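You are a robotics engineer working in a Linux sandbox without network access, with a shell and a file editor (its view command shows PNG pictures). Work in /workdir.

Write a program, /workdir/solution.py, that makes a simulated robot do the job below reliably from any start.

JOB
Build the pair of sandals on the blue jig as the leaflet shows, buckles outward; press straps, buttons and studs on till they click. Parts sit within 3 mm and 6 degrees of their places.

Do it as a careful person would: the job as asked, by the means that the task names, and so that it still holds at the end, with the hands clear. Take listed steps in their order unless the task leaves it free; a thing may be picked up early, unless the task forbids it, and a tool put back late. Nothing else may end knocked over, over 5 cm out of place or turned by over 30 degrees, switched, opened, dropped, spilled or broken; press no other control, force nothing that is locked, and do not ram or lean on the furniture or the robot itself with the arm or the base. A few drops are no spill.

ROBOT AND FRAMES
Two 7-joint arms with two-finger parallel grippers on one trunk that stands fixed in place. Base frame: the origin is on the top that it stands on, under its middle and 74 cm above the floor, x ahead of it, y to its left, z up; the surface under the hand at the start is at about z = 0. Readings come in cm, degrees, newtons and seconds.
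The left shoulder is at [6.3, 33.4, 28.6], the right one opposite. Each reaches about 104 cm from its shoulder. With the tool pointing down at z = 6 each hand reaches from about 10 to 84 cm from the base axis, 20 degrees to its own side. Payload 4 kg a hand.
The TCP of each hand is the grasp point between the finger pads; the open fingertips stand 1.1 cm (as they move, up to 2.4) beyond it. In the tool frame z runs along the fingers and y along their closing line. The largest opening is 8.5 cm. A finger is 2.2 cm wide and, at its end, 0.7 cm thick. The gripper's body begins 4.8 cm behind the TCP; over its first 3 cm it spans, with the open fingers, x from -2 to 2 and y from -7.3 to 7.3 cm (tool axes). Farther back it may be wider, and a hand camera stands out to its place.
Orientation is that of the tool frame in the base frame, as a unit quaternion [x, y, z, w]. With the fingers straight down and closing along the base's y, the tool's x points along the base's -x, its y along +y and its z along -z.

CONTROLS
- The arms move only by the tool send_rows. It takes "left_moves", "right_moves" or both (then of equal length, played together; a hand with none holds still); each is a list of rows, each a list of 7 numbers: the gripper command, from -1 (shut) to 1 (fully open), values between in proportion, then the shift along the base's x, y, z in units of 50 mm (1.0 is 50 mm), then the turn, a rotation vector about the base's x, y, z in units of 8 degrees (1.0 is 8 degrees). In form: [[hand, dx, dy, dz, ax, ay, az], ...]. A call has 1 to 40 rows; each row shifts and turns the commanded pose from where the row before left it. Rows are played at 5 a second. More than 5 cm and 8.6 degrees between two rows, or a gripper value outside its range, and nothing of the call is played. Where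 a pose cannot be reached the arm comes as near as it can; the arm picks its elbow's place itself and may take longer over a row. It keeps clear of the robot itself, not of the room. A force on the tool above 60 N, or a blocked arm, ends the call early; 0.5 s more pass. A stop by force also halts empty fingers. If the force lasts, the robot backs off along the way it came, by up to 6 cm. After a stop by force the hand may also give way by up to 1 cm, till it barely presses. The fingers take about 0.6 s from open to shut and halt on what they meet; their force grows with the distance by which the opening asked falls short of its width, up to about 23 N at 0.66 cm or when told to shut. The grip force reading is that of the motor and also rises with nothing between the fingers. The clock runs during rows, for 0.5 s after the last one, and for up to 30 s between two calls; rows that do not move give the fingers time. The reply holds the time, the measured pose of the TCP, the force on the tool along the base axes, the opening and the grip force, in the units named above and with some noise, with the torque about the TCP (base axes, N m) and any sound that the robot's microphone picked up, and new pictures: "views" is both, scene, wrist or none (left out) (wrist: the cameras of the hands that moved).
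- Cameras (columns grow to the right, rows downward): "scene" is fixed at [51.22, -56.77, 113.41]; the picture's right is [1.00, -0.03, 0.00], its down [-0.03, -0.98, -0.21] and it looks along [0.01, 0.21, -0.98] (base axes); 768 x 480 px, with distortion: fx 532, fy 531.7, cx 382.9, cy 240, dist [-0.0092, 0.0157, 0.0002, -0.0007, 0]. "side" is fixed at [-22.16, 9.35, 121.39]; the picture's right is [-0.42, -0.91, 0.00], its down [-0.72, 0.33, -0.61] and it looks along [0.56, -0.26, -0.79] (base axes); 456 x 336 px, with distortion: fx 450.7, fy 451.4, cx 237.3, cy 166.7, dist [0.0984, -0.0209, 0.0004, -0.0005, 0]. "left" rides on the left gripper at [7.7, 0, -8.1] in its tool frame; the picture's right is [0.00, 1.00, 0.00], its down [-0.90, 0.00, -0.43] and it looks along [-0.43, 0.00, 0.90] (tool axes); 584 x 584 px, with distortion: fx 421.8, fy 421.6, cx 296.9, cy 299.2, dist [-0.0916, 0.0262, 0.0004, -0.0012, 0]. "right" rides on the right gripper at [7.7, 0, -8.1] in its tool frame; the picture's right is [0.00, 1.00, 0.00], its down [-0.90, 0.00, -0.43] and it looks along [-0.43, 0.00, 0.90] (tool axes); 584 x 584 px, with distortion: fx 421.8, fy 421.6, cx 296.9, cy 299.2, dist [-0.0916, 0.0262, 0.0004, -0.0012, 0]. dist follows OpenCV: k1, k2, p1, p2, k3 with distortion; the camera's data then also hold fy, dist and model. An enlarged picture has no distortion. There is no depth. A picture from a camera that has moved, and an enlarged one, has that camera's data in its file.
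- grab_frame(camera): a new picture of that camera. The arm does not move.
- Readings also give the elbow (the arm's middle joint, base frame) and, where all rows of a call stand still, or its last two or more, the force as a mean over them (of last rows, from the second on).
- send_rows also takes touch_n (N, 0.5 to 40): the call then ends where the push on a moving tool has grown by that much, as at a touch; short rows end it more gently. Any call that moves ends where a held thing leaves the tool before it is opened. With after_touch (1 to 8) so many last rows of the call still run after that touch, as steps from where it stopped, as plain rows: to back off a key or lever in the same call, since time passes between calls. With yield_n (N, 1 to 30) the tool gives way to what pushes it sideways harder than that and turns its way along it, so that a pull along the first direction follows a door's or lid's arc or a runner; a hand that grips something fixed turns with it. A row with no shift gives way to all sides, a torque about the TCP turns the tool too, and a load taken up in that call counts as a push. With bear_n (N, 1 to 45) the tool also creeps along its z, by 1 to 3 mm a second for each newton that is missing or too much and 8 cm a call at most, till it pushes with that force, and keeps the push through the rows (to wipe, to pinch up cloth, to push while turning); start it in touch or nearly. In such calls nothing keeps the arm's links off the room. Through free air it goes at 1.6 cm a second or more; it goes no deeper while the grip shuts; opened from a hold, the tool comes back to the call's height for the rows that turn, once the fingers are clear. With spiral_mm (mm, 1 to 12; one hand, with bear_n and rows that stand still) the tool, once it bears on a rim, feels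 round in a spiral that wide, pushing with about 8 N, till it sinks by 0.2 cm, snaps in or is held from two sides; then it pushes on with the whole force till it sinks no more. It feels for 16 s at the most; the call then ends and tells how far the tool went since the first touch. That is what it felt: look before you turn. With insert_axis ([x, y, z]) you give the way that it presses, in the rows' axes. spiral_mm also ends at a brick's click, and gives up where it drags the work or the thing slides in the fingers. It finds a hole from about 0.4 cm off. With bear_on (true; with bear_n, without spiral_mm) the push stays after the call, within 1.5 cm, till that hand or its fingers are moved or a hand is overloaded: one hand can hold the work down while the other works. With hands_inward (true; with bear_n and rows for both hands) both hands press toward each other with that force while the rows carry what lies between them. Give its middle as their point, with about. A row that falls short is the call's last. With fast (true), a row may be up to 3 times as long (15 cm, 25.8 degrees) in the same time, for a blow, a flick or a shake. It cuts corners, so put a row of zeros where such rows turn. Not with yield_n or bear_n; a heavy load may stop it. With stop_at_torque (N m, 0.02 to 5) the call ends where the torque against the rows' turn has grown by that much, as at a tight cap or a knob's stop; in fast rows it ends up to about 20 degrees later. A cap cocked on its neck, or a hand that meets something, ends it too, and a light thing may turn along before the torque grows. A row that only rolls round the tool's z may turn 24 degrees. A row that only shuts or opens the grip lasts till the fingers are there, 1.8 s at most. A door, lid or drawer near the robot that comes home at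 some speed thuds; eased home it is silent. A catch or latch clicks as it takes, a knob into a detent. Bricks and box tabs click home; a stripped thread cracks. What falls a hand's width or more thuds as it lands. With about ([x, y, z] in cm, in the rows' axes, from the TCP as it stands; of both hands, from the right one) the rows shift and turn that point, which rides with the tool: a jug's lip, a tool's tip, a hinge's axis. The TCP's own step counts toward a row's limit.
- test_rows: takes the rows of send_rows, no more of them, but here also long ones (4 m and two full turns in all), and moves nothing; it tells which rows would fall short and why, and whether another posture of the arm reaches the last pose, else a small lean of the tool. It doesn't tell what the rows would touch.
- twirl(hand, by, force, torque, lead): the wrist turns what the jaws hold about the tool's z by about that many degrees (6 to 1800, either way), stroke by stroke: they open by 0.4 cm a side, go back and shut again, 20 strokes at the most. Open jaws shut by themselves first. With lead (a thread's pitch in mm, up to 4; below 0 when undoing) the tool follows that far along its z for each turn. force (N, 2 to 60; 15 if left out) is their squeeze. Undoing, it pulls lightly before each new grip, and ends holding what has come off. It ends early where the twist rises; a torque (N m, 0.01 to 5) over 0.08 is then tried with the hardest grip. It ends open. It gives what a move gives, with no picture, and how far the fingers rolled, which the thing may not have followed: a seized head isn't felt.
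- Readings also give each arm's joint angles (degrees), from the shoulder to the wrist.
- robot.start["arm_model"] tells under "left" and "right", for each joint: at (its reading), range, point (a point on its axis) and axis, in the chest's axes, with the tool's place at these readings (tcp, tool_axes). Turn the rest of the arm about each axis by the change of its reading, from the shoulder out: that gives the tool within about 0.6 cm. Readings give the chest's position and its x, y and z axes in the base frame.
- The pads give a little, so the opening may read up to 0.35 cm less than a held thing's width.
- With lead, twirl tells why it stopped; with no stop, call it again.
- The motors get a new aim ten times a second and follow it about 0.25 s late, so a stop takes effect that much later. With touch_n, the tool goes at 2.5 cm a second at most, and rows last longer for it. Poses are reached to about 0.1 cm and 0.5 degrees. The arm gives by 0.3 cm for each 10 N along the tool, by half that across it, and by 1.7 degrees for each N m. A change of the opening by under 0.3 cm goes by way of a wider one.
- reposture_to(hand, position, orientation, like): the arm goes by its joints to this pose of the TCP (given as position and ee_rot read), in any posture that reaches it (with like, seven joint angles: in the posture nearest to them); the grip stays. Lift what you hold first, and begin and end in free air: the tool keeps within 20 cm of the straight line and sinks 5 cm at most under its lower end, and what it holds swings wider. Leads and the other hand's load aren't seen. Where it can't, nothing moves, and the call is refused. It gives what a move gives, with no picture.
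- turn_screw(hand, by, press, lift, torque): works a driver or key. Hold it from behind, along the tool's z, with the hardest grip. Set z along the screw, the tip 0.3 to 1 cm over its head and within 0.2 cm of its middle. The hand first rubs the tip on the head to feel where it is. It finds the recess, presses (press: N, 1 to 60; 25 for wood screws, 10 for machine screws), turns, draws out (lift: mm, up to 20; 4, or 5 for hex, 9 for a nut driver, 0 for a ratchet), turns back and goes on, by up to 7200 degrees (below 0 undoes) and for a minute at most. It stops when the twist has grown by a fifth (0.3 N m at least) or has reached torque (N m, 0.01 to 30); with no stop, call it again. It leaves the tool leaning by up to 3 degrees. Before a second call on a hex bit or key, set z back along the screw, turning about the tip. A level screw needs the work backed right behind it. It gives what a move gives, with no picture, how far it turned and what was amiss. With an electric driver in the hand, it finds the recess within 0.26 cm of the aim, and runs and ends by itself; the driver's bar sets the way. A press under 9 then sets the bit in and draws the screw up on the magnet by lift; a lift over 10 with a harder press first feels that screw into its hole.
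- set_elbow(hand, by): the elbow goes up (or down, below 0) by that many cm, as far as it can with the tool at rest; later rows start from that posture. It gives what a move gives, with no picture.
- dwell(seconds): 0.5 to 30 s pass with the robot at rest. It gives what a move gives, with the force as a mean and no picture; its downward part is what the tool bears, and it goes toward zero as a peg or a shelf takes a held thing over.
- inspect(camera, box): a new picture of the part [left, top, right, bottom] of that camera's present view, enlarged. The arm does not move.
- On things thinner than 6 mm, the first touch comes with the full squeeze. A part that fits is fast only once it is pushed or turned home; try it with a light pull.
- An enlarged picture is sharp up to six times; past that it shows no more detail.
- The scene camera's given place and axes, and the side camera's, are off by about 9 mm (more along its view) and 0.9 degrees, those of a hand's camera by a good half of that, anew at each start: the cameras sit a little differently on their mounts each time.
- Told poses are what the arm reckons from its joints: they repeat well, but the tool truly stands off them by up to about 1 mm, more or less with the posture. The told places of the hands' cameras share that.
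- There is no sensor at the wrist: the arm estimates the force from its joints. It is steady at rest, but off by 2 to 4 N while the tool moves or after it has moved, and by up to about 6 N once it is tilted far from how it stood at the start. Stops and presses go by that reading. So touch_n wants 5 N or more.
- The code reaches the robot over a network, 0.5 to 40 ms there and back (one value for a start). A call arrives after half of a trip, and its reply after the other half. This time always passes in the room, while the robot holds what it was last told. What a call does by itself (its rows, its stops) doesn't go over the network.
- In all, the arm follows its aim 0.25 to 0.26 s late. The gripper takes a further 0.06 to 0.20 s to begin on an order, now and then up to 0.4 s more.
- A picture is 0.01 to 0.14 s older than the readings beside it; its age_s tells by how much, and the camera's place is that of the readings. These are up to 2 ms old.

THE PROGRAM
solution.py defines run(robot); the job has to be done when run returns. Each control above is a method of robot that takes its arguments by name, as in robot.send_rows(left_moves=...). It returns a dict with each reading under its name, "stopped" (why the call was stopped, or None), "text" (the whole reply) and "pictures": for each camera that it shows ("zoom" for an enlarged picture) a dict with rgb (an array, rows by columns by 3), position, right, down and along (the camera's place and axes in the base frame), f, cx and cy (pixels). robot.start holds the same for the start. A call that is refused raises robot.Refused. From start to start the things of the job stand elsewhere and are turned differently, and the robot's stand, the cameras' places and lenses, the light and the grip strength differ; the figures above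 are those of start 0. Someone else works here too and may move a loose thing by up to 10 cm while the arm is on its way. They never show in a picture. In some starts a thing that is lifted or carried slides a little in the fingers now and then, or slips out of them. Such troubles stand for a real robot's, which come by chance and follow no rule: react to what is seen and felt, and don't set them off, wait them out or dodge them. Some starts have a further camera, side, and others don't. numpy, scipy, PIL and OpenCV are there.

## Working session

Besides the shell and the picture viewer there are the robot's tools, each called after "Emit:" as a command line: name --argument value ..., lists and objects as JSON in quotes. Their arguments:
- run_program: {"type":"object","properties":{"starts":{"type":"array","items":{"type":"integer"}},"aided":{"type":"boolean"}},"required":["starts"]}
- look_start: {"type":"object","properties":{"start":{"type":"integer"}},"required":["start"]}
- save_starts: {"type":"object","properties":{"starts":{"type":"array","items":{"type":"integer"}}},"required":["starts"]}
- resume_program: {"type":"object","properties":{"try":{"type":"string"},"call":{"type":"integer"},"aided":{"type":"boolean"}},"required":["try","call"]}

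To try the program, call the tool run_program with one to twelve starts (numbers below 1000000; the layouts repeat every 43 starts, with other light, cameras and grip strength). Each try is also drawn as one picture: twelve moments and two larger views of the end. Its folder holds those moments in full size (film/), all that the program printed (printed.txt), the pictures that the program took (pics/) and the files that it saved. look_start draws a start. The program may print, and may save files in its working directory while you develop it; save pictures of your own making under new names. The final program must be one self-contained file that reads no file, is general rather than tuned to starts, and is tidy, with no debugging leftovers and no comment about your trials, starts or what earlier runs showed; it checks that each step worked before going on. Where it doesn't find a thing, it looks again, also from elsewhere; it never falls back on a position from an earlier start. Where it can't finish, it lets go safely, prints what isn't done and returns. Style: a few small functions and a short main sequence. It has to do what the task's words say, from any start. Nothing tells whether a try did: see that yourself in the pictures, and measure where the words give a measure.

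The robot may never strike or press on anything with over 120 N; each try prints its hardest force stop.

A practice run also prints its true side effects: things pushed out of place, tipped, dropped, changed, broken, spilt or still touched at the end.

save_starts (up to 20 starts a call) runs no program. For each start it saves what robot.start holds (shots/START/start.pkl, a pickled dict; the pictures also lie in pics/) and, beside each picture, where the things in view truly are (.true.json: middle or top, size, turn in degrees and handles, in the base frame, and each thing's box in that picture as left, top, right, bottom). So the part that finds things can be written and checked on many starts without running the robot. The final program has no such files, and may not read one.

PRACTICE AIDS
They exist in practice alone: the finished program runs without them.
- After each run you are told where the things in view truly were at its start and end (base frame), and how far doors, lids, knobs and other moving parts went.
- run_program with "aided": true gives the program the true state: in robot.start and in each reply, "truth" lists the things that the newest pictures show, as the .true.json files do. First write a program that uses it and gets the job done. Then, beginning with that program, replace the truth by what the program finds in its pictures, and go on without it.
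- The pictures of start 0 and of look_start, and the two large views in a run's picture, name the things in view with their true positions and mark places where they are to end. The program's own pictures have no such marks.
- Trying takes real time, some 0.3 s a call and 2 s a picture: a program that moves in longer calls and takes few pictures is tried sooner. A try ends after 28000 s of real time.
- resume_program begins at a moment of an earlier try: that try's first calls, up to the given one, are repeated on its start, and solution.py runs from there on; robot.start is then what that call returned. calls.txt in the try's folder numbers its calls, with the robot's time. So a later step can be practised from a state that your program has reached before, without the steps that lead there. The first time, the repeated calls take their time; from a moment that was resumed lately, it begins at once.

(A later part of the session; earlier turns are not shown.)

```bash
cd /workdir && wc -l src/*.py && cat src/a_shapes.py
```

```text
  340 src/a_shapes.py
  285 src/b_vision.py
  171 src/c_arm.py
  156 src/d_bench.py
  234 src/e_know.py
  201 src/f_plan.py
  254 src/g_work.py
  117 src/z_dev.py
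 1758 total
"""Build a pair of sandals on the blue jig, in the order that the leaflet shows.

Lengths are in cm and angles in degrees. A pose is a 4 x 4 matrix, in the base frame
unless its name says otherwise.
"""
from contextlib import suppress
from dataclasses import dataclass, field, replace
from functools import cached_property, lru_cache
from itertools import islice, product, takewhile
from operator import itemgetter

import cv2
import numpy as np
from numpy.linalg import inv, norm
from scipy.interpolate import CubicSpline
from scipy.ndimage import gaussian_filter1d
from scipy.optimize import least_squares
from scipy.spatial import KDTree
from scipy.spatial.distance import cdist
from scipy.spatial.transform import Rotation

X, Y, Z = np.eye(3)


class Setback(Exception):
    """A step did not work out as it was tried."""


# ---------------------------------------------------------------- geometry

def frame(shift=(0, 0, 0), turn=(0, 0, 0)):
    """The pose with this origin and this rotation vector."""
    pose = np.eye(4)
    pose[:3, :3] = cv2.Rodrigues(np.radians(turn))[0]
    pose[:3, 3] = shift
    return pose


def apply(pose, points):
    return np.asarray(points) @ pose[:3, :3].T + pose[:3, 3]


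def origin(pose):
    return pose[:3, 3]


def turn_of(pose):
    return Rotation.from_matrix(pose[:3, :3]).as_rotvec(degrees=True)


def lean(pose):
    """How far a pose's z axis is from pointing straight up."""
    return np.degrees(np.arccos(np.clip(pose[2, 2], -1, 1)))


def slant(pose):
    """How far a pose's z axis is from pointing straight down."""
    return 180 - lean(pose)


def underside(thing):
    return thing.corners[:, 2].min()


def raised(pose, height):
    return frame(height * Z) @ pose


def unit(vectors):
    return vectors / (norm(vectors, axis=-1, keepdims=True) + 1e-12)


def heading(angle):
    return np.array([np.cos(np.radians(angle)), np.sin(np.radians(angle)), 0])


def block(low, high):
    return np.array(list(product(*zip(low, high))), float)


def circle(radius, centre, count=32):
    return np.array([centre + radius * heading(a) for a in np.arange(count) * 360 / count])


def lathe(*profile):
    """The corners of a round body, from pairs of radius and height."""
    return np.vstack([circle(radius, height * Z) for radius, height in profile])


def smooth_loop(points, height, count):
    points = np.vstack([points, points[:1]])
    run = np.r_[0, np.cumsum(norm(np.diff(points, axis=0), axis=1))]
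    spline = CubicSpline(run, points, bc_type='periodic')
    return np.c_[spline(np.linspace(0, run[-1], count, endpoint=False)), np.full(count, height)]


# ---------------------------------------------------------------- the parts

@dataclass
class Grip:
    """Where the fingers take a part, in the part's own frame."""
    point: tuple            # midway between the spots that the pads bear on
    angle: float            # heading of the closing line
    width: float
    depth: float            # how far below the point the fingertips reach
    span: float = 0.0       # over what length the pads have to bear
    risk: float = 0.0       # a cost for grips that are second choice
    mounts: bool = True     # False: good only for bringing the part nearer
    leans: tuple = (0, 181)     # how far the part may be tipped over


@dataclass(eq=False)
class Shape:
    """A kind of thing. Its frame lies under it, y toward the toe, x outward on the right foot."""
    name: str
    colour: str
    solids: list                # convex pieces, as their corners
    rims: np.ndarray = None     # edges of a flat top; without them the silhouette is used
    grips: list = field(default_factory=list)
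    period: float = 360         # a turn by this much changes nothing
    levels: tuple = (0.0,)      # heights at which it is laid out
    buckle: np.ndarray = None

    @cached_property
    def corners(self):
        return np.vstack(self.solids)

    @cached_property
    def centre(self):
        return (self.corners.min(0) + self.corners.max(0)) / 2

    @cached_property
    def size(self):
        return np.ptp(self.corners, axis=0)

    @cached_property
    def boxes(self):
        """Low and high corners of boxes that cover the thing and the space under it as it is laid out."""
        pieces = [self.corners] if self.rims is None else self.solids
        return np.array([[piece.min(0) - self.levels[0] * Z, piece.max(0)] for piece in pieces])

    @cached_property
    def mirrored(self):
        flip = np.array([-1, 1, 1])
        return replace(
            self, name=self.name.replace('right', 'left'),
            solids=[solid * flip for solid in self.solids],
            rims=None if self.rims is None else self.rims * np.r_[flip, flip, 1],
            grips=[replace(g, point=g.point * flip, angle=-g.angle) for g in self.grips],
            buckle=None if self.buckle is None else self.buckle * flip)


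def rim(loop, wall=0.0, offset=0.0):
    """Rows of point, outward normal and depth of like-coloured wall; holes run clockwise."""
    outward = unit(np.cross(np.roll(loop, -1, 0) - np.roll(loop, 1, 0), Z))
    return np.c_[loop + offset * outward, outward, np.full(len(loop), wall)]


def oblong(centre, width, length, spacing):
    corners = centre + np.array([[1, -1, 0], [1, 1, 0], [-1, 1, 0], [-1, -1, 0]]) * [width / 2, length / 2, 0]
    return np.vstack([np.linspace(a, b, round(norm(b - a) / spacing), endpoint=False)
                      for a, b in zip(corners, np.roll(corners, -1, 0))])


def slabs(loop):
    """Convex slices of the body under a flat outline."""
    cuts = loop[:, 1].max() * np.sin(np.radians(range(-90, 91, 20)))
    tops = [loop[(loop[:, 1] > a - 0.2) & (loop[:, 1] < b + 0.2)] for a, b in zip(cuts, cuts[1:])]
    return [np.vstack([top, top * [1, 1, 0]]) for top in tops]


def section(centre, across, along, width, thickness=0.35, bevel=0.09):
    """The bevelled cross-section of a strap."""
    return np.array([centre + i * (thickness / 2 - a) * across + j * (width / 2 - b) * along
                     for i, j, (a, b) in product((1, -1), (1, -1), ((bevel, 0), (0, bevel)))])


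def band(path, along, width):
    across = unit(np.cross(np.gradient(path, axis=0), along))
    cuts = [section(point, normal, along, width) for point, normal in zip(path, across)]
    return [np.vstack(pair) for pair in zip(cuts, cuts[1:])]


def leg(foot, across, along, width, height):
    return np.vstack([section(foot, across, along, width - 0.18, 0.18, 0.04),
                      section(foot + 0.25 * Z, across, along, width),
                      section(foot + height * Z, across, along, width)])


def leg_grips(foot, height):
    """Pinches on either leg of a strap that has fallen over."""
    return [Grip(side * foot + height * Z, angle, width, 0.5, risk=250, mounts=False, leans=(45, 135))
            for side in (1, -1) for angle, width in ((0, 0.4), (90, 1.5))]


def half_oval(power):
    angle = np.linspace(0, np.pi, 19)
    radius = (abs(np.cos(angle)) ** power + np.sin(angle) ** power) ** (-1 / power)
    return radius * np.cos(angle), radius * np.sin(angle)


JIG_LINE = np.array([
    [0.09, -8.59], [1.61, -8.28], [2.64, -7.29], [3.13, -5.2], [3.12, -2.8], [3.34, -0.41], [3.81, 1.99],
    [4.01, 3.82], [3.58, 6.1], [2.59, 7.97], [1.03, 8.99], [-0.65, 9.23], [-2.28, 8.56], [-3.34, 6.9],
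    [-3.69, 4.71], [-3.48, 2.62], [-2.92, 0.22], [-2.76, -2.19], [-2.84, -4.89], [-2.5, -7.12], [-1.45, -8.26]])
SOLE_LINE = np.array([
    [-0.15, -9.02], [1.43, -8.71], [2.49, -7.68], [2.97, -5.55], [2.97, -3.14], [3.19, -0.76], [3.68, 1.64],
    [3.88, 3.47], [3.5, 5.77], [2.53, 7.67], [0.97, 8.76], [-0.76, 9.01], [-2.45, 8.34], [-3.5, 6.62],
    [-3.85, 4.42], [-3.64, 2.33], [-3.08, -0.08], [-2.94, -2.49], [-3.03, -5.19], [-2.75, -7.43], [-1.72, -8.65]])
BED_LINE = np.array([
    [-0.05, -8.05], [1.17, -7.76], [1.8, -6.91], [2.02, -5.4], [2.03, -3.4], [2.18, -1.2], [2.56, 0.71],
    [2.98, 3.2], [2.66, 5.48], [1.85, 7.05], [0.8, 7.83], [-0.6, 8.05], [-1.8, 7.55], [-2.52, 6.29],
    [-2.83, 4.3], [-2.59, 2.3], [-2.05, 0.11], [-1.91, -2.2], [-2.0, -4.6], [-1.97, -6.6], [-1.35, -7.72]])
SLOTS = [(-3.236, 4.518), (3.252, 3.694), (-2.412, -0.274), (2.496, -1.095), (-2.433, -4.824), (2.388, -5.341)]
POCKET = np.array([-0.005, -5.87, 0])


def jig_shape():
    line = smooth_loop(JIG_LINE + [6, 0], 1.0, 90)
    rims = [rim(loop[::way], offset=-0.118) for loop in (line, line * [-1, 1, 1]) for way in (1, -1)]
    rims.append(rim(oblong([0, 0.25, 0.86], 24.6, 22.6, 1.5), wall=0.86))
    return Shape('jig', 'blue', [block((-12.3, -11.05, 0), (12.3, 11.55, 1.0))], np.vstack(rims))


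def sole_shape():
    loop = smooth_loop(SOLE_LINE, 1.7, 200)
    slots = [oblong([x, y, 1.7], 0.46, 1.6, 0.12) for x, y in SLOTS] + [oblong([-0.035, -8.381, 1.7], 1.3, 0.46, 0.12)]
    rims = np.vstack([rim(loop - 0.05 * Z)] + [rim(slot[::-1]) for slot in slots])
    grips = [Grip((0.02, y, 1.15), 0, 6.1, 0.55) for y in (-3, -4.3)]
    grips.append(Grip((0, 3.95, 1.15), -7, 7.8, 0.55, risk=150, mounts=False))
    grips += [replace(grip, point=grip.point + 0.3 * Z, depth=0.25, risk=grip.risk + 120) for grip in grips]
    return Shape('right sole', 'white', slabs(loop), rims, grips)


def footbed_shape():
    loop = smooth_loop(BED_LINE, 0.6, 240)
    x, y = loop[:, 0], loop[:, 1]
    loop[:, 0] = np.clip(x, np.where(y < 0.85, -2.01, x), np.where(y < 0, 2.19, np.inf))
    holes = circle(1.19, POCKET + 0.6 * Z, 48), circle(0.37, [-0.24, 6.51, 0.6], 16)
    rims = np.vstack([rim(loop, 0.6)] + [rim(hole[::-1], 0.6) for hole in holes])
    grips = [Grip((0.04, -3.4, 0.45), 0, 4.15, 0.3), Grip((0.07, 3.75, 0.45), -9, 5.9, 0.3, risk=100, mounts=False)]
    return Shape('right footbed', 'teal', slabs(loop), rims, grips, levels=(1.7, 0.0))


def arch_shape(name, half_span, crown, post):
    x, z = half_oval(2.66)
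    x, z = np.r_[1, x, -1], np.r_[1.35, 1.73 + (crown - 1.73) * z, 1.35]
    foot = np.array([half_span, -0.405, 0])
    solids = band(np.outer(x, foot) + np.outer(z, Z), Y, 1.8)
    solids += [leg(foot, X, Y, 1.48, 1.35), leg(-foot, X, Y, 1.48, 1.35), lathe((0.7, crown), (0.7, crown + 0.25)),
               lathe((0.24, crown + 0.25), (0.24, post - 0.2), (0.17, post))]
    skew = np.degrees(np.arctan2(foot[1], foot[0]))
    grips = [Grip((0.14, 0, 1.95), 0, 2 * half_span + 0.61, 0.65),
             Grip((0, 0, crown - 0.1), 90 + skew, 1.8, 0.7, risk=20, mounts=False)]
    grips += [Grip((0, 0, crown + 0.7), a, 0.48, 0.25, risk=150, mounts=False, leans=(0, 30)) for a in range(0, 180, 6)]
    return Shape(name, 'pink', solids, grips=grips + leg_grips(foot, 0.3), buckle=foot + [0.25, 0, 1.95])


def heel_shape():
    x, y = half_oval(2.14)
    foot, back = np.array([2.42, -0.26, 0]), np.array([-0.015, -3.3, 0])
    path = np.vstack([foot + 0.75 * Y, np.c_[2.41 * x, -0.64 - 2.66 * y, 0 * x], 0.75 * Y - foot]) + 4.4 * Z
    solids = band(path, Z, 1.6) + [leg(foot, X, Y, 1.48, 4.4), leg(-foot, X, Y, 1.48, 4.4), leg(back, Y, X, 1.18, 4.4)]
    grips = [Grip((0.14, -0.2, 4.4), 0, 5.44, 1.6)]
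    grips += [Grip(path[k], 10 - 10 * k, 0.5, 0.6, risk=100, mounts=False) for k in (6, 8, 10, 12, 14, 16, 19)]
    return Shape('right heel strap', 'pink', solids, grips=grips + leg_grips(foot, 1.6), buckle=foot + [0.25, 0, 4.4])


def flower_shape(name, colour, reach, petal):
    leaf = lathe((petal, 0), (petal, 0.36), (petal - 0.09, 0.5))
    solids = [leaf + reach * heading(a) for a in range(0, 360, 60)] + [lathe((reach, 0), (reach, 0.5))]
    grips = [Grip(0.2 * Z, a, np.sqrt(3) * reach + 2 * petal + 0.05, 0.22, reach + 0.3) for a in (30, 90, 150)]
    grips += [Grip(0.2 * Z, a, 2 * reach + 2 * petal, 0.22, risk=120) for a in (0, 60, 120)]
    return Shape(name, colour, solids, grips=grips, period=60, levels=(1.7, 0.0))


def round_shape(name, colour, grip_height, *profile):
    width = 2 * max(radius for radius, _ in profile)
    grips = [Grip(grip_height * Z, a, width, 0.25) for a in range(0, 180, 15)]
    return Shape(name, colour, [lathe(*profile)], grips=grips, period=30)


def cap_shape(name, colour, radius):
    return round_shape(name, colour, 0.55, (radius, 0), (radius, 0.85), (0.83 * radius, 1.08), (0.3 * radius, 1.21))


def pair(shape):
    return shape.mirrored, shape


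WALL = Shape('wall', 'green', [block((-150, 0, -50), (150, 30, 150))], rim(oblong([0, 50, 0], 100, 100, 3))[-31:-1])
LEAFLET = Shape('leaflet', 'white', [block((-22.3, 0, -18), (22.3, 31, 0))], rim(oblong([0, 15.5, 0], 44.6, 31, 3)))
JIG = jig_shape()
SOLES = pair(sole_shape())
CUSHION = round_shape('heel cushion', 'amber', 1.0, (1.0, 0), (1.105, 0.25), (1.105, 1.13), (0.5, 1.29))
FOOTBEDS = pair(footbed_shape())
HEEL_STRAPS = pair(heel_shape())
MIDDLE_STRAPS = pair(arch_shape('right middle strap', 2.465, 5.77, 6.7))
TOE_STRAPS = pair(arch_shape('right toe strap', 3.255, 4.27, 6.2))
ARCHES = MIDDLE_STRAPS + TOE_STRAPS
LARGE_FLOWER = flower_shape('large flower', 'white', 1.08, 0.61)
SMALL_FLOWER = flower_shape('small flower', 'purple', 0.735, 0.415)
BUTTONS = cap_shape('yellow button', 'amber', 0.7), cap_shape('green button', 'green', 0.7)
STUDS = cap_shape('yellow stud', 'amber', 1.0), cap_shape('green stud', 'green', 1.0)
PARTS = [*SOLES, CUSHION, *FOOTBEDS, *HEEL_STRAPS, *MIDDLE_STRAPS, *TOE_STRAPS,
         LARGE_FLOWER, SMALL_FLOWER, *BUTTONS, *STUDS]


@dataclass(eq=False)
class Thing:
    shape: Shape
    pose: np.ndarray
    support: float = 0.0        # the share of its edges that were found where they belong
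    examined: bool = False

    @property
    def credible(self):
        """Whether it fits well enough to count as found."""
        return self.support > (0.4 if self.shape.buckle is not None else 0.55 if self.shape.period == 360 else 0.66)

    @property
    def certain(self):
        """Whether it fits so well that nothing else needs to be tried."""
        return self.support > {360: 0.65, 60: 0.78, 30: 0.9}[self.shape.period]

    @property
    def centre(self):
        return apply(self.pose, self.shape.centre)

    @property
    def corners(self):
        return apply(self.pose, self.shape.corners)

    def turned(self, turn):
        return replace(self, pose=frame(self.centre, turn) @ frame(-self.centre) @ self.pose)

    def leaning(self, angle):
        return self.turned((lean(self.pose) - angle) * unit(np.cross(self.pose[:3, 2], Z)))
```

```bash
cd /workdir && cat src/b_vision.py
```

```text
# ---------------------------------------------------------------- seeing

CAMERA_MOUNT = frame((7.7, 0, -8.1), -25.5 * Y) @ frame(turn=90 * Z)
ON_TABLE, ANYHOW = (2, 2, 0, 0, 0, 20), (1, 1, 1, 15, 15, 15)
HUES = {'pink': (312, 358), 'amber': (20, 72), 'green': (95, 152),
        'teal': (156, 188), 'blue': (192, 230), 'purple': (248, 304)}


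def sample(image, pixels):
    """The image's values at these pixels; NaN outside of it."""
    grid = pixels.reshape(len(pixels), -1, 2).astype(np.float32)
    values = cv2.remap(image, grid, None, cv2.INTER_LINEAR, borderValue=np.nan)
    return values.reshape(pixels.shape[:-1] + image.shape[2:])


def paint(image, pixels, value):
    hull = cv2.convexHull(np.clip(16 * pixels, -3e5, 3e5).round().astype(np.int32))
    cv2.fillConvexPoly(image, hull, float(value), shift=4)


def bulges(mask, scale):
    """The round swellings of a mask that are about as large as a button, even where they touch something larger."""
    depth = cv2.distanceTransform(mask, cv2.DIST_L2, cv2.DIST_MASK_PRECISE)
    peaks = depth >= cv2.dilate(depth, np.ones((2 * int(scale / 8) + 1,) * 2))
    discs = np.zeros_like(mask)
    for row, column in np.argwhere(peaks & (depth > 0.5 * scale) & (depth < 1.4 * scale)).tolist():
        cv2.circle(discs, (column, row), int(depth[row, column]), 1, -1)
    return discs


def colour_gains(rgb):
    """Factors that make the table grey."""
    pixels = rgb[::4, ::4].reshape(-1, 3) + 1.0
    pixels = pixels[(pixels.max(1) > 70) & (pixels.max(1) < 240)]
    dullness = pixels.min(1) / pixels.max(1)
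    grey = np.median(unit(pixels[dullness >= np.median(dullness)]), axis=0)
    return grey.mean() / grey


class View:
    """An undistorted picture, the pose of its camera and the fingers that stand before it."""

    def __init__(self, picture, arm=None):
        rgb = np.asarray(picture['rgb'])
        self.gains = arm.gains if arm and arm.gains is not None else colour_gains(rgb)
        self.rgb = cv2.GaussianBlur((rgb * self.gains / 255).astype(np.float32), (0, 0), 0.8)
        self.focal = picture['f']
        self.middle = np.array([picture['cx'], picture['cy']]) - 0.5
        axes = np.array([picture['right'], picture['down'], picture['along']], float).T
        self.tool = frame(np.add(picture['position'], arm.offset if arm else 0), turn_of(axes)) @ inv(CAMERA_MOUNT)
        self.fingers = [apply(self.tool, piece) for piece in finger_blocks(arm.gap)] if arm else []
        self.arm, self.channels = arm, {}

    @property
    def pose(self):
        return self.tool @ (self.arm.mount if self.arm else CAMERA_MOUNT)

    def project(self, points):
        local = apply(inv(self.pose), points)
        return self.middle + self.focal * local[..., :2] / np.maximum(local[..., 2:], 0.5)

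    def on_level(self, pixels, height):
        rays = np.insert((pixels - self.middle) / self.focal, 2, 1, axis=-1) @ self.pose[:3, :3].T
        return origin(self.pose) + rays * (height - self.pose[2, 3]) / np.minimum(rays[..., 2:], -0.01)

    def scale(self, point):
        """Pixels to the cm at this point."""
        return self.focal / max(apply(inv(self.pose), point)[2], 1)

    def blank(self, value=0):
        return np.full(self.rgb.shape[:2], value, np.float32)

    def channel(self, colour):
        """How much each pixel has this colour, from 0 to 1."""
        if colour not in self.channels:
            hue, saturation, value = cv2.split(cv2.cvtColor(self.rgb, cv2.COLOR_RGB2HSV))
            if colour == 'white':
                share = value * np.clip(1.1 - 2 * saturation, 0, 1)
                share = np.clip(share / np.percentile(share, 99.7), 0, 1)
            else:
                low, high = HUES[colour]
                off = abs((hue - (low + high) / 2 + 180) % 360 - 180) - (high - low) / 2
                share = (np.clip(0.5 - off / 8, 0, 1) * np.clip((saturation - 0.08) / 0.55, 0, 1)
                         * np.clip(saturation * value / 0.06 - 0.5, 0, 1))
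            self.channels[colour] = share.astype(np.float32)
        return self.channels[colour]


class Sight:
    """A view in one colour, with what the fingers and the other things hide in it."""

    def __init__(self, view, colour, others=()):
        self.view, self.colour, self.image = view, colour, view.channel(colour)
        self.height, self.alike = view.blank(-9), view.blank()
        pieces = [(apply(thing.pose, solid), thing.shape.colour) for thing in others for solid in thing.shape.solids]
        for piece, tint in sorted(pieces, key=lambda entry: entry[0][:, 2].max()):
            pixels = view.project(piece)
            paint(self.height, pixels, piece[:, 2].max())
            paint(self.alike, pixels, tint == colour)
        for finger in view.fingers:
            paint(self.height, view.project(finger), 99)
        self.height, self.alike = (cv2.dilate(image, np.ones((7, 7))) for image in (self.height, self.alike))

    def rim_points(self, thing):
        rims = thing.shape.rims
        points, outward = apply(thing.pose, rims[:, :3]), rims[:, 3:6] @ thing.pose[:3, :3].T
        wall_shows = ((origin(self.view.pose) - points) * outward).sum(1) > 0
        points = points - np.outer(rims[:, 6] * wall_shows, thing.pose[:3, 2])
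        ahead = points + 0.01 * np.cross(outward, thing.pose[:3, 2])
        return points, unit(self.view.project(ahead) - self.view.project(points))[:, ::-1] * [1, -1]

    def silhouette_points(self, thing):
        own, points, normals = self.view.blank(-99), [], []
        spacing = max(1.5, 0.08 * self.view.scale(thing.centre))
        for piece in sorted((apply(thing.pose, solid) for solid in thing.shape.solids), key=lambda p: p[:, 2].max()):
            pixels = self.view.project(piece)
            paint(own, pixels, piece[:, 2].max())
            ring = cv2.convexHull(pixels.astype(np.float32), returnPoints=False)[:, 0]
            ring = np.r_[ring, ring[0]]
            sides = np.diff(pixels[ring], axis=0)
            run = np.r_[0, np.cumsum(norm(sides, axis=1))]
            index, part = np.divmod(np.interp(np.arange(0, run[-1], spacing), run, np.arange(len(run))), 1)
            index, part = index.astype(int), part[:, None]
            points.append(piece[ring[index]] * (1 - part) + piece[ring[index + 1]] * part)
            normals.append(unit(sides[index])[:, ::-1] * [1, -1])
        points, normals = np.vstack(points), np.vstack(normals)
        outer = sample(own - self.height, self.view.project(points) + 1.5 * normals) < -0.01
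        return points[outer], normals[outer]

    def contour(self, thing):
        """The points of the thing's outline that should show, and their normals in the picture."""
        points, normals = self.silhouette_points(thing) if thing.shape.rims is None else self.rim_points(thing)
        if len(points) == 0:
            return points, normals
        pixels = self.view.project(points) + 2 * normals
        shows = (sample(self.height, pixels) < points[:, 2] + 0.1) & (sample(self.alike, pixels) < 0.5)
        return points[shows], normals[shows]

    def edges(self, thing, reach):
        """Outline points, for each the plane from the camera through the nearest edge, and if there is one."""
        points, normals = self.contour(thing)
        if len(points) == 0:
            return points, points, np.zeros(0, bool)
        view = self.view
        reach = max(reach * view.scale(thing.centre), 3)
        step = max(reach / 20, 0.7)
        offsets = step * np.arange(-22, 23)
        pixels = view.project(points)
        profiles = sample(self.image, pixels[:, None] + normals[:, None] * offsets[:, None])
        fall = np.nan_to_num(-gaussian_filter1d(profiles, max(1, 1.3 / step), order=1)) * max(1, 1.5 / step)
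        peaks = (fall[:, 1:-1] >= fall[:, :-2]) & (fall[:, 1:-1] > fall[:, 2:]) & (abs(offsets[1:-1]) <= reach)
        merit = np.minimum(fall[:, 1:-1], 0.12) * (peaks & (fall[:, 1:-1] > 0.03)) / (1 + 2 * (offsets[1:-1] / reach) ** 2)
        rows, best = np.arange(len(points)), merit.argmax(1) + 1
        before, at, after = (fall[rows, best + k] for k in (-1, 0, 1))
        shift = offsets[best] + step * np.clip((before - after) / (2 * (before - 2 * at + after) - 1e-9), -1, 1)
        found = (pixels + normals * shift[:, None] - view.middle) / view.focal
        planes = unit(np.c_[normals, -(normals * found).sum(1)]) @ view.pose[:3, :3].T
        return points, planes, merit.max(1) > 0

    def support(self, thing):
        """The share of the thing's outline at which the picture has an edge."""
        tolerance = max(0.05, 1.0 / self.view.scale(thing.centre))
        points, planes, found = self.edges(thing, 2 * tolerance)
        near = abs(((points - origin(self.view.pose)) * planes).sum(1)) < tolerance
        return (found & near).sum() / max(len(points), 12)

    def masks(self):
        """Ways to pick out the pixels of the colour that no known thing explains."""
        unexplained = (self.view.rgb.max(2) > 0.28) & (self.alike < 0.5) & (self.height < 99)
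        faint = np.uint8(unexplained & (self.image > (0.78 if self.colour == 'white' else 0.38)))
        if self.colour in ('amber', 'green'):       # wood, cloth and felt have these too
            scale = self.view.scale(self.view.on_level(np.array(faint.shape) / 2, 1))
            return [faint, faint & (self.image > 0.85), bulges(faint, scale)]
        return [faint]

    def blobs(self, *masks):
        """The patches in these masks, or else in all: mask, middle pixel and area in cm²."""
        for mask in masks or self.masks():
            count, labels, stats, middles = cv2.connectedComponentsWithStats(mask)
            for k in range(1, count):
                area = stats[k, cv2.CC_STAT_AREA] / self.view.scale(self.view.on_level(middles[k], 1)) ** 2
                if area > 0.6 and stats[k, cv2.CC_STAT_AREA] > 25:
                    yield (labels == k).astype(np.float32), middles[k], area


def fit(thing, sights, slack, reach, axes=np.eye(4)):
    """The thing, moved till its outline lies on the edges in the pictures.

    slack tells how far it is likely to be off: along the given axes, then about them.
    A seventh unknown lets the outline swell or shrink a little, as light and colour make it seem to.
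    """
    pivot = frame(thing.centre, turn_of(axes))
    start, twist = inv(pivot) @ thing.pose, np.zeros(7)
    stiffness = 1 / (np.r_[slack, 0.03] + 1e-4) ** 2
    for span in np.geomspace(reach, 0.1, 6):
        normal, pull = np.diag(stiffness), -stiffness * twist
        for sight in sights:
            points, planes, found = sight.edges(thing, span)
            misses = ((points - origin(sight.view.pose)) * planes).sum(1) + twist[6]
            levers = np.radians(np.cross(points - thing.centre, planes))
            slopes = np.c_[planes @ axes[:3, :3], levers @ axes[:3, :3], np.ones(len(points))]
            blur = max(span / 3, 0.7 / sight.view.scale(thing.centre))
            weights = found / (1 + (misses / blur) ** 2) * 3e4 / max(len(points), 30)
            normal += slopes.T * weights @ slopes
            pull -= slopes.T * weights @ misses
        twist += np.linalg.solve(normal, pull)
        thing = replace(thing, pose=pivot @ frame(twist[:3], twist[3:6]) @ start)
    return replace(thing, support=min(sight.support(thing) for sight in sights))


def fit_both(thing, sights, slack, reach):
    """A fit to several views, whose support allows for small errors in the cameras' places."""
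    thing = fit(thing, sights, slack, reach)
    return replace(thing, support=min(fit(thing, [sight], (0.05, 0.05, 0, 0, 0, 0), 0.12).support for sight in sights))


def overlay(view, shape, lie, mask, middle):
    """The shape laid over a patch as it lies in this pose, and how well it covers the patch."""
    thing = Thing(shape, lie)
    thing.pose = frame(view.on_level(middle, thing.centre[2]) - thing.centre) @ lie
    zoom = 56 / (norm(shape.size) * view.scale(thing.centre))
    warp = np.c_[zoom * np.eye(2), 48 - zoom * middle]
    patch, stencil = cv2.warpAffine(mask, warp, (96, 96)), np.zeros((64, 64), np.float32)
    pixels = 32 + zoom * (view.project(thing.corners) - middle)
    for piece in np.split(pixels, np.cumsum([len(solid) for solid in shape.solids])[:-1]):
        paint(stencil, piece, 1)
    _, shared, _, corner = cv2.minMaxLoc(cv2.matchTemplate(patch, stencil, cv2.TM_CCORR))
    spot = view.on_level(middle + (np.array(corner) - 16) / zoom, thing.centre[2])
    return Thing(shape, frame(spot - thing.centre) @ thing.pose, shared / (patch.sum() + stencil.sum() - shared))


def best_of(things, count):
    return sorted(things, key=lambda thing: -thing.support)[:count]


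def recognise(sight, shapes):
    """For each patch in a sight, the upright thing of these shapes that explains it best."""
    for mask, middle, area in sight.blobs():
        guesses = []
        for shape in shapes:
            for level in shape.levels if 0.04 < area / norm(shape.size) ** 2 < 0.75 else ():
                turns = range(0, 180 if shape in ARCHES else shape.period, 10 if shape.period > 30 else 30)
                ring = [overlay(sight.view, shape, frame(level * Z, a * Z), mask, middle) for a in turns]
                guesses += [b for a, b, c in zip(np.roll(ring, 1), ring, np.roll(ring, -1))
                            if b.support >= max(a.support, c.support, 0.2)]
        guesses = best_of(guesses, 8)
        fits = [fit(guess, [sight], ON_TABLE, norm(guess.shape.size) / 16)
                for guess in guesses if guess.support > max(0.75 * guesses[0].support, 0.35)]
        if guesses:
            yield max(fits or guesses, key=lambda t: t.support - 0.15 * abs(t.pose[2, 3] - t.shape.levels[0]))


def crossing(views, points):
    """Where the rays from the views' cameras through these points come nearest to each other."""
    eyes = [origin(view.pose) for view in views]
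    across = [np.eye(3) - np.outer(ray, ray) for ray in unit(np.subtract(points, eyes))]
    return np.linalg.lstsq(sum(across), sum(a @ eye for a, eye in zip(across, eyes)), rcond=None)[0]


def all_lies(shape):
    """A coarse choice of the ways in which a thing may lie after a fall."""
    for tip in (0, 45, 90, 135, 180) if shape.rims is None else (0, 20):
        for spin in range(0, 180 if shape in ARCHES else shape.period, 45) if tip % 180 else [0]:
            for yaw in range(0, 360 if tip % 180 else shape.period, 20):
                yield frame(turn=yaw * Z) @ frame(turn=tip * X) @ frame(turn=spin * Z)


def recognise_fallen(sights, masks, shapes):
    """Things that might explain the chief patch in a mask of each sight, however high and askew they lie."""
    views, largest = [sight.view for sight in sights], max(norm(shape.size) for shape in shapes) ** 2
    patches = [max((blob for blob in sight.blobs(mask) if blob[2] < largest), key=itemgetter(2), default=None)
               for sight, mask in zip(sights, masks)]

    def laid(thing):
        both = [overlay(view, thing.shape, thing.pose, *patch[:2]) for view, patch in zip(views, patches)]
        shift = np.clip(crossing(views, [one.centre for one in both]) - both[0].centre, -8, 8)
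        return Thing(thing.shape, frame(shift) @ both[0].pose, np.mean([one.support for one in both]))

    guesses = [laid(Thing(shape, lie)) for shape in shapes if None not in patches for lie in all_lies(shape)]
    for count, step in (24, 16), (12, 8):
        turns = step * np.vstack([np.zeros(3), np.eye(3), -np.eye(3), unit(block((-1, -1, -1), (1, 1, 1)))])
        guesses = [best_of([laid(guess.turned(turn)) for turn in turns], 1)[0] for guess in best_of(guesses, count)]
    return [fit(guess, sights, ANYHOW, norm(guess.shape.size) / 14) for guess in guesses]
```

```bash
cd /workdir && cat src/c_arm.py src/d_bench.py
```

```text
# ---------------------------------------------------------------- the arms

UPPER_ARM, FOREARM, HAND = 42.08, 31.43, 30.95
JOINT_LOW = np.array([-105, -40, -180, 8, -165, -113, -168])
JOINT_HIGH = np.array([105, 115, 180, 142, 165, 113, 168])
REST = np.array([0, 0, 0, 62, 0, 110, 0])
WIDE_OPEN = 8.5


def fingertip(gap):
    """How far the fingertips stand beyond the TCP."""
    return np.sqrt(5.75 ** 2 - (gap / 2 - 0.55) ** 2) - 3.3


def finger_blocks(gap):
    """Pads, their backing and the knuckles, in the tool frame."""
    tip, inner = fingertip(gap), gap / 2
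    one = [block((-1.1, inner, tip - 3.75), (1.1, inner + 0.7, tip)),
           block((-1.1, inner + 0.3, tip - 4.2), (1.1, inner + 1.4, tip - 0.65)),
           block((-1.9, inner + 0.3, -7.8), (1.9, inner + 3.1, tip - 4.2))]
    return one + [piece * [1, -1, 1] for piece in one]


@lru_cache(maxsize=None)
def hand_points(gap):
    """Points all over the hand, in the tool frame, and the room that each wants around it."""
    body = [block((-2, -6.3, -9.5), (2, 6.3, -4.8)), block((-5.2, -3.8, -17), (4, 3.8, -8)),
            block((6.4, -2.2, -11.3), (9.8, 2.2, -8)), block((4, -4.5, -16.3), (7.8, 4.5, -13.5))]
    rows = []
    for pieces, spacing, room in ((finger_blocks(gap), 1.2, 0.3), (body, 2.5, 0.8)):
        for piece in pieces:
            ticks = [np.linspace(a, b, int((b - a) / spacing) + 2) for a, b in zip(piece.min(0), piece.max(0))]
            rows += [(*point, room) for point in product(*ticks)]
    return np.array(rows)


class Arm:
    """One arm with its gripper and camera."""

    def __init__(self, robot, name):
        self.robot, self.name, self.reply = robot, name, robot.start
        side = 1 if name == 'left' else -1
        self.signs = np.array([-side, 1, side, 1, side, 1, side])
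        self.shoulder = np.array([6, 33 * side, 28.57])
        self.lens = robot.start['pictures'][name]
        self.offset = origin(self.tool) - origin(View(self.lens).tool)
        self.mount, self.gains = CAMERA_MOUNT, None
        self.aim, self.opening = self.tool, WIDE_OPEN       # as last commanded
        self.berth = -12 * side                             # the first joint's angle while it waits
        self.load = None                                    # the held part, in the tool frame
        self.clicks = 0                                     # joints heard to snap, less those heard to pop

    def reading(self, key):
        return np.array(self.reply[f'{self.name}_{key}'], float)

    @property
    def tool(self):
        return frame(self.reading('position'), Rotation.from_quat(self.reading('ee_rot')).as_rotvec(degrees=True))

    @property
    def gap(self):
        return float(np.clip(self.reading('finger_gap'), 0, WIDE_OPEN))

    @property
    def joints(self):
        return self.reading('joint angles') * self.signs

    @property
    def parked(self):
        """The raised posture in which the arm waits."""
        return np.r_[self.berth, REST[1:6], np.clip(self.joints[6], -150, 150)]

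    @property
    def empty(self):
        return self.gap < 0.15 or 'left the tool' in str(self.reply['stopped'])

    def posture(self, tool):
        """The joint angles for a tool pose with the elbow up, or None where it is out of reach."""
        wrist = apply(tool, -HAND * Z) - self.shoulder
        bend = np.arccos(np.clip((wrist @ wrist - UPPER_ARM ** 2 - FOREARM ** 2) / (2 * UPPER_ARM * FOREARM), -1, 1))
        pitch = np.arccos(unit(wrist)[2]) - np.arctan2(FOREARM * np.sin(bend), UPPER_ARM + FOREARM * np.cos(bend))
        swing, pitch, bend = np.degrees([np.arctan2(wrist[1], wrist[0]), pitch, bend])
        rest = frame(turn=-(pitch + bend) * Y) @ frame(turn=-swing * Z) @ tool
        twist, nod, roll = np.degrees([np.arctan2(rest[1, 2], rest[0, 2]), np.arccos(np.clip(rest[2, 2], -1, 1)),
                                       np.arctan2(-rest[2, 1], rest[2, 0])])
        if abs(twist) > 110:
            twist, nod, roll = twist % 360 - 180, -nod, roll % 360 - 180
        joints = np.array([swing, pitch, 0, bend, twist, nod, roll])
        return joints if np.all((joints > JOINT_LOW) & (joints < JOINT_HIGH)) else None

    def skeleton(self, joints):
        """The tool pose at these joint angles, and balls (place, radius) that cover the links."""
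        link, places = frame(self.shoulder), [self.shoulder * [1, 1, 0], self.shoulder]
        for k, length in enumerate((UPPER_ARM, FOREARM, HAND / 2)):
            link = link @ frame(turn=joints[2 * k] * Z) @ frame(turn=joints[2 * k + 1] * Y) @ frame(length * Z)
            places.append(origin(link))
        balls = np.vstack([np.linspace(a, b, 8) for a, b in zip(places, places[1:])])
        return link @ frame(HAND / 2 * Z, (joints[6] + 180) * Z), np.c_[balls, np.repeat([5, 6.5, 6, 5], 8)]

    def note(self, reply, aim):
        """Take in the reply to a move; True if the move ran to its end."""
        self.reply, heard = reply, str(reply.get('heard', ''))
        arrived = not reply['stopped'] and 'out of reach' not in reply['text']
        self.aim = aim if arrived else self.tool
        self.clicks += heard.count('snap') - heard.count('pop')
        if self.load and self.empty:
            raise Setback(f'the {self.load.shape.name} slipped out of the fingers')
        return arrived

    def swing(self, joints, halvings=1):
        """Go by the joints to this posture."""
        tool, _ = self.skeleton(joints)
        try:
            reply = self.robot.reposture_to(
                hand=self.name, position=origin(tool).tolist(), like=(joints * self.signs).tolist(),
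                orientation=Rotation.from_matrix(tool[:3, :3]).as_quat().tolist())
            if not self.note(reply, tool):
                raise Setback(f'the {self.name} arm met something')
        except self.robot.Refused as refusal:
            if halvings == 0:
                raise Setback(f'the {self.name} arm finds no way') from refusal
            for stop in (self.joints + joints) / 2, joints:
                self.swing(stop, halvings - 1)

    def slide(self, *goals, pace=2.0, **options):
        """Go straight from one tool pose to the next, by at most pace cm a row; True if nothing stopped it."""
        steps = []
        for start, goal in zip((self.aim, *goals), goals):
            way = np.r_[origin(goal) - origin(start), turn_of(goal @ inv(start))]
            count = int(max(norm(way[:3]) / pace, norm(way[3:]) / 7)) + 1
            steps += [way / count / [5, 5, 5, 8, 8, 8]] * count
        rows = np.insert(steps + [np.zeros(6)], 0, 2 * self.opening / WIDE_OPEN - 1, axis=1).tolist()
        return all(self.note(self.robot.send_rows(**{f'{self.name}_moves': rows[k:k + 40]}, **options), goals[-1])
                   for k in range(0, len(rows), 40))

    def lower(self, depth, touch):
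        """Go slowly straight down, till the push has grown by touch newtons."""
        start = self.aim
        self.slide(raised(start, -depth), pace=0.15, touch_n=touch)
        if "row's line" in str(self.reply['stopped']):
            self.aim = raised(start, (self.tool - start)[2, 3])

    def press(self, done, limit):
        """Push down little by little till done() or the push reaches the limit, then ease off."""
        for _ in range(16):
            if done() or self.reading('contact_force')[2] > limit:
                break
            self.lower(0.09, 20)
        self.ease_off()

    def ease_off(self):
        self.slide(raised(self.aim, (self.tool - self.aim)[2, 3]))

    def open_to(self, opening):
        self.opening = min(opening, WIDE_OPEN)
        self.slide(self.aim)

    def picture(self, point, width):
        """A view from the hand's camera of about this width around a point."""
        lens, side = self.lens, len(self.lens['rgb'])
        local = apply(inv(self.tool @ self.mount), point)
        ray = local[:2] / local[2]
        middle = [lens['cx'], lens['cy']] + lens['f'] * ray * (1 + lens['dist'][0] * min(ray @ ray, 1))
        size = int(np.clip(lens['f'] * width / local[2], side / 6, side))
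        left, top = np.clip(middle - size / 2, 0, side - size).astype(int).tolist()
        reply = self.robot.inspect(camera=self.name, box=[left, top, left + size, top + size])
        view = View(reply['pictures']['zoom'], self)
        self.gains = view.gains
        return view


# ---------------------------------------------------------------- the workbench

POLE = [Thing(Shape('camera pole', 'black', [block(low, high)]), np.eye(4)) for low, high in (
    ((-4.3, -4.3, 0), (4.3, 4.3, 5)), ((-3, -3, 0), (3, 3, 10)),
    ((-11, -2.7, 9), (7.2, 2.7, 12)), ((-3, -2, 12), (2, 2, 100)))]
DICE = np.random.default_rng(0)
CARRY_HEIGHT = 10.5
TIGHTEST = -0.35        # the least room that will do; the balls' radii hold a margin


def room_around(balls, things):
    """How far the balls (place, radius) stay from the boxes round the things; below 0 where they cut in."""
    room = np.inf
    for thing in things if len(balls) else ():
        local = thing.pose[:3, :3].T @ (balls[:, :3] - origin(thing.pose)).T
        low, high = thing.shape.boxes.transpose(1, 2, 0)[..., None]
        beyond = np.maximum(low - local[:, None], local[:, None] - high)
        gaps = norm(np.maximum(beyond, 0), axis=0) + np.minimum(beyond.max(0), 0)
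        room = min(room, (gaps - balls[:, 3]).min())
    return room


def balls_of(thing):
    return np.insert(thing.corners[::len(thing.shape.corners) // 80 + 1], 3, 0.3, axis=1)


def strain(joints):
    """A cost that grows near the joints' limits, with the elbow drawn back and with the wrist straight."""
    spare = np.minimum(joints - JOINT_LOW, JOINT_HIGH - joints)
    return 3 * (np.maximum(12 - spare, 0).sum() + max(-joints[1], 0) + max(15 - abs(joints[5]), 0))


def detours(start, goal):
    """Lists of postures from start to goal: direct, with the arm drawn up more and more, and then at random."""
    def drawn(joints, share, scatter=0):
        toward = (REST - joints) * [0, 1, 1, 1, 1, 1, 0] + DICE.normal(size=7) * scatter * [2, 1, 0, 1, 2, 1, 3]
        return np.clip(joints + share * toward, JOINT_LOW, JOINT_HIGH)

    yield [goal]
    for share in 0.2, 0.5, 1:
        yield [drawn((start + goal) / 2, share), goal]
        yield [drawn(start, share), drawn(goal, share), goal]
    for first, second in DICE.uniform(0.1, 1, (80, 2)):
        yield [drawn(start, first, 20), drawn(goal, second, 20), goal]
        yield [drawn(start, first / 2, 30), drawn(start, 1), drawn(goal, 1), drawn(goal, second / 2, 30), goal]


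class Bench:
    """Both arms and all that is known to stand around them."""

    def __init__(self, robot):
        self.robot = robot
        self.arms = [Arm(robot, 'left'), Arm(robot, 'right')]
        self.jig, self.fixtures, self.loose, self.mounted = None, list(POLE), [], []
        self.clutter = np.zeros((0, 3))     # points where the table is not bare
        self.cloth = np.zeros((0, 3))       # those of them that the cloth covers
        self.balked = []                    # pick-ups that failed
        self.tightest = TIGHTEST            # less for a part that cannot be got at otherwise

    @property
    def clicks(self):
        return sum(arm.clicks for arm in self.arms)

    def things(self, *without):
        return [thing for thing in self.loose + self.mounted if thing not in without]

    def sight(self, view, thing, *extra):
        """What the view shows of one thing among the others."""
        others = [t for t in self.things(thing) if t in self.mounted or t.examined or t.credible]
        return Sight(view, thing.shape.colour, POLE[:3] + others + list(extra))

    def veil(self, point, eye):
        """A cost for looking at a point across the cloth."""
        return 25 * (norm((self.cloth - point - 6 * unit(eye - point))[:, :2], axis=1) < 3.5).sum()

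    def other(self, arm):
        return self.arms[arm is self.arms[0]]

    def choose_berth(self, arm):
        """Let an arm wait turned aside if the jig lies before it, as far as the walls allow."""
        before_it = abs(self.jig.centre[1] - arm.shoulder[1]) < 18
        for outward in range(50 if before_it else -12, -60, -10):
            arm.berth = outward * np.sign(arm.shoulder[1])
            if room_around(arm.skeleton(arm.parked)[1][16:], self.fixtures) > 6:
                break

    def clearance(self, arm, joints, gap=WIDE_OPEN, load=None, ignore=()):
        """The least room that the arm, with a load in its tool frame, has to spare in a posture."""
        tool, links = arm.skeleton(joints)
        hand = hand_points(round(gap, 1))
        hand = np.c_[apply(tool, hand[:, :3]), hand[:, 3]]
        if load:
            hand = np.vstack([hand, balls_of(Thing(load.shape, tool @ load.pose))])
        balls = np.vstack([hand, links[12:]])
        near = [t for t in self.things(*ignore) if norm(origin(t.pose - tool)) < 18 + t.shape.size.max() * 0.7]
        idle = self.other(arm).skeleton(self.other(arm).parked)[1]
        return min(room_around(balls, self.fixtures), room_around(balls[balls[:, 2] < 12] + [0, 0, 0.3, 0], near),
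                   (cdist(balls[:, :3], idle[:, :3]) - idle[:, 3] - balls[:, 3:]).min(),
                   cdist(hand[:, :3], links[:12, :3]).min() - 5.3, balls[balls[:, 3] > 0.5, 2].min() - 0.8)

    def route(self, arm, goal):
        """Postures that lead to the goal past the things in the way."""
        def room_at(joints):
            return self.clearance(arm, joints, arm.gap, arm.load)

        enough = 0.9 * min(1.5, room_at(arm.joints), room_at(goal)) - 0.1
        best_room, best = min(enough, 0) - 0.2, None
        for stops in detours(arm.joints, goal):
            way = [np.linspace(a, b, int(abs(b - a).max() / 12) + 5) for a, b in zip([arm.joints] + stops, stops)]
            rooms = list(takewhile(lambda room: room > best_room, map(room_at, DICE.permutation(np.vstack(way)))))
            if len(rooms) == sum(map(len, way)):
                best_room, best = min(rooms), stops
            if best_room > enough:
                break
        if best is None:
            raise Setback(f'the {arm.name} arm has no free way')
        return best

    def travel(self, arm, joints):
        """Take the arm through free air to a posture, with the other arm out of the way; gently with a load."""
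        self.park(self.other(arm))
        for stop in self.route(arm, joints):
            if arm.load:
                arm.slide(*[arm.skeleton(between)[0] for between in np.linspace(arm.joints, stop, 7)[1:]])
            arm.swing(stop)

    def park(self, arm):
        if abs(arm.joints - arm.parked).max() > 8:
            for stop in self.route(arm, arm.parked):
                arm.swing(stop)

    def effort(self, arm, joints):
        """The cost of going to a posture from where the arms are."""
        idle = self.other(arm)
        return abs(joints - arm.joints).max() + abs(idle.joints - idle.parked).max() + strain(joints)

    def look(self, point, width, distance, dislike, arms=None):
        """Go and look at a point. dislike rates an aim: a pose at the camera with z toward the point."""
        options = []
        for lean, bearing, roll in product((5, 20, 35, 50), range(0, 360, 30), range(0, 360, 30)):
            aim = frame(point, lean * heading(bearing)) @ frame(distance * Z, 180 * heading(roll / 2))
            for arm in arms or self.arms:
                joints = arm.posture(aim @ frame(turn=17 * Y) @ frame(-origin(arm.mount)))
                if joints is not None:
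                    options.append((dislike(aim) + self.effort(arm, joints), arm, joints, origin(aim)))
        columns = np.vstack([arm.skeleton(REST)[1][:12, :3] for arm in self.arms])
        for _, arm, joints, eye in sorted(options, key=lambda option: option[0])[:300]:
            ray = np.linspace(point, eye, 20)[2 if width < 40 else 14:]
            in_view = room_around(np.insert(ray, 3, 1.5, axis=1), self.fixtures) > 0 and cdist(ray, columns).min() > 6.5
            if in_view and self.clearance(arm, joints) > 2.5:
                with suppress(Setback):
                    self.travel(arm, joints)
                    return arm.picture(point, width)
        raise Setback('there is no place to look from')
```

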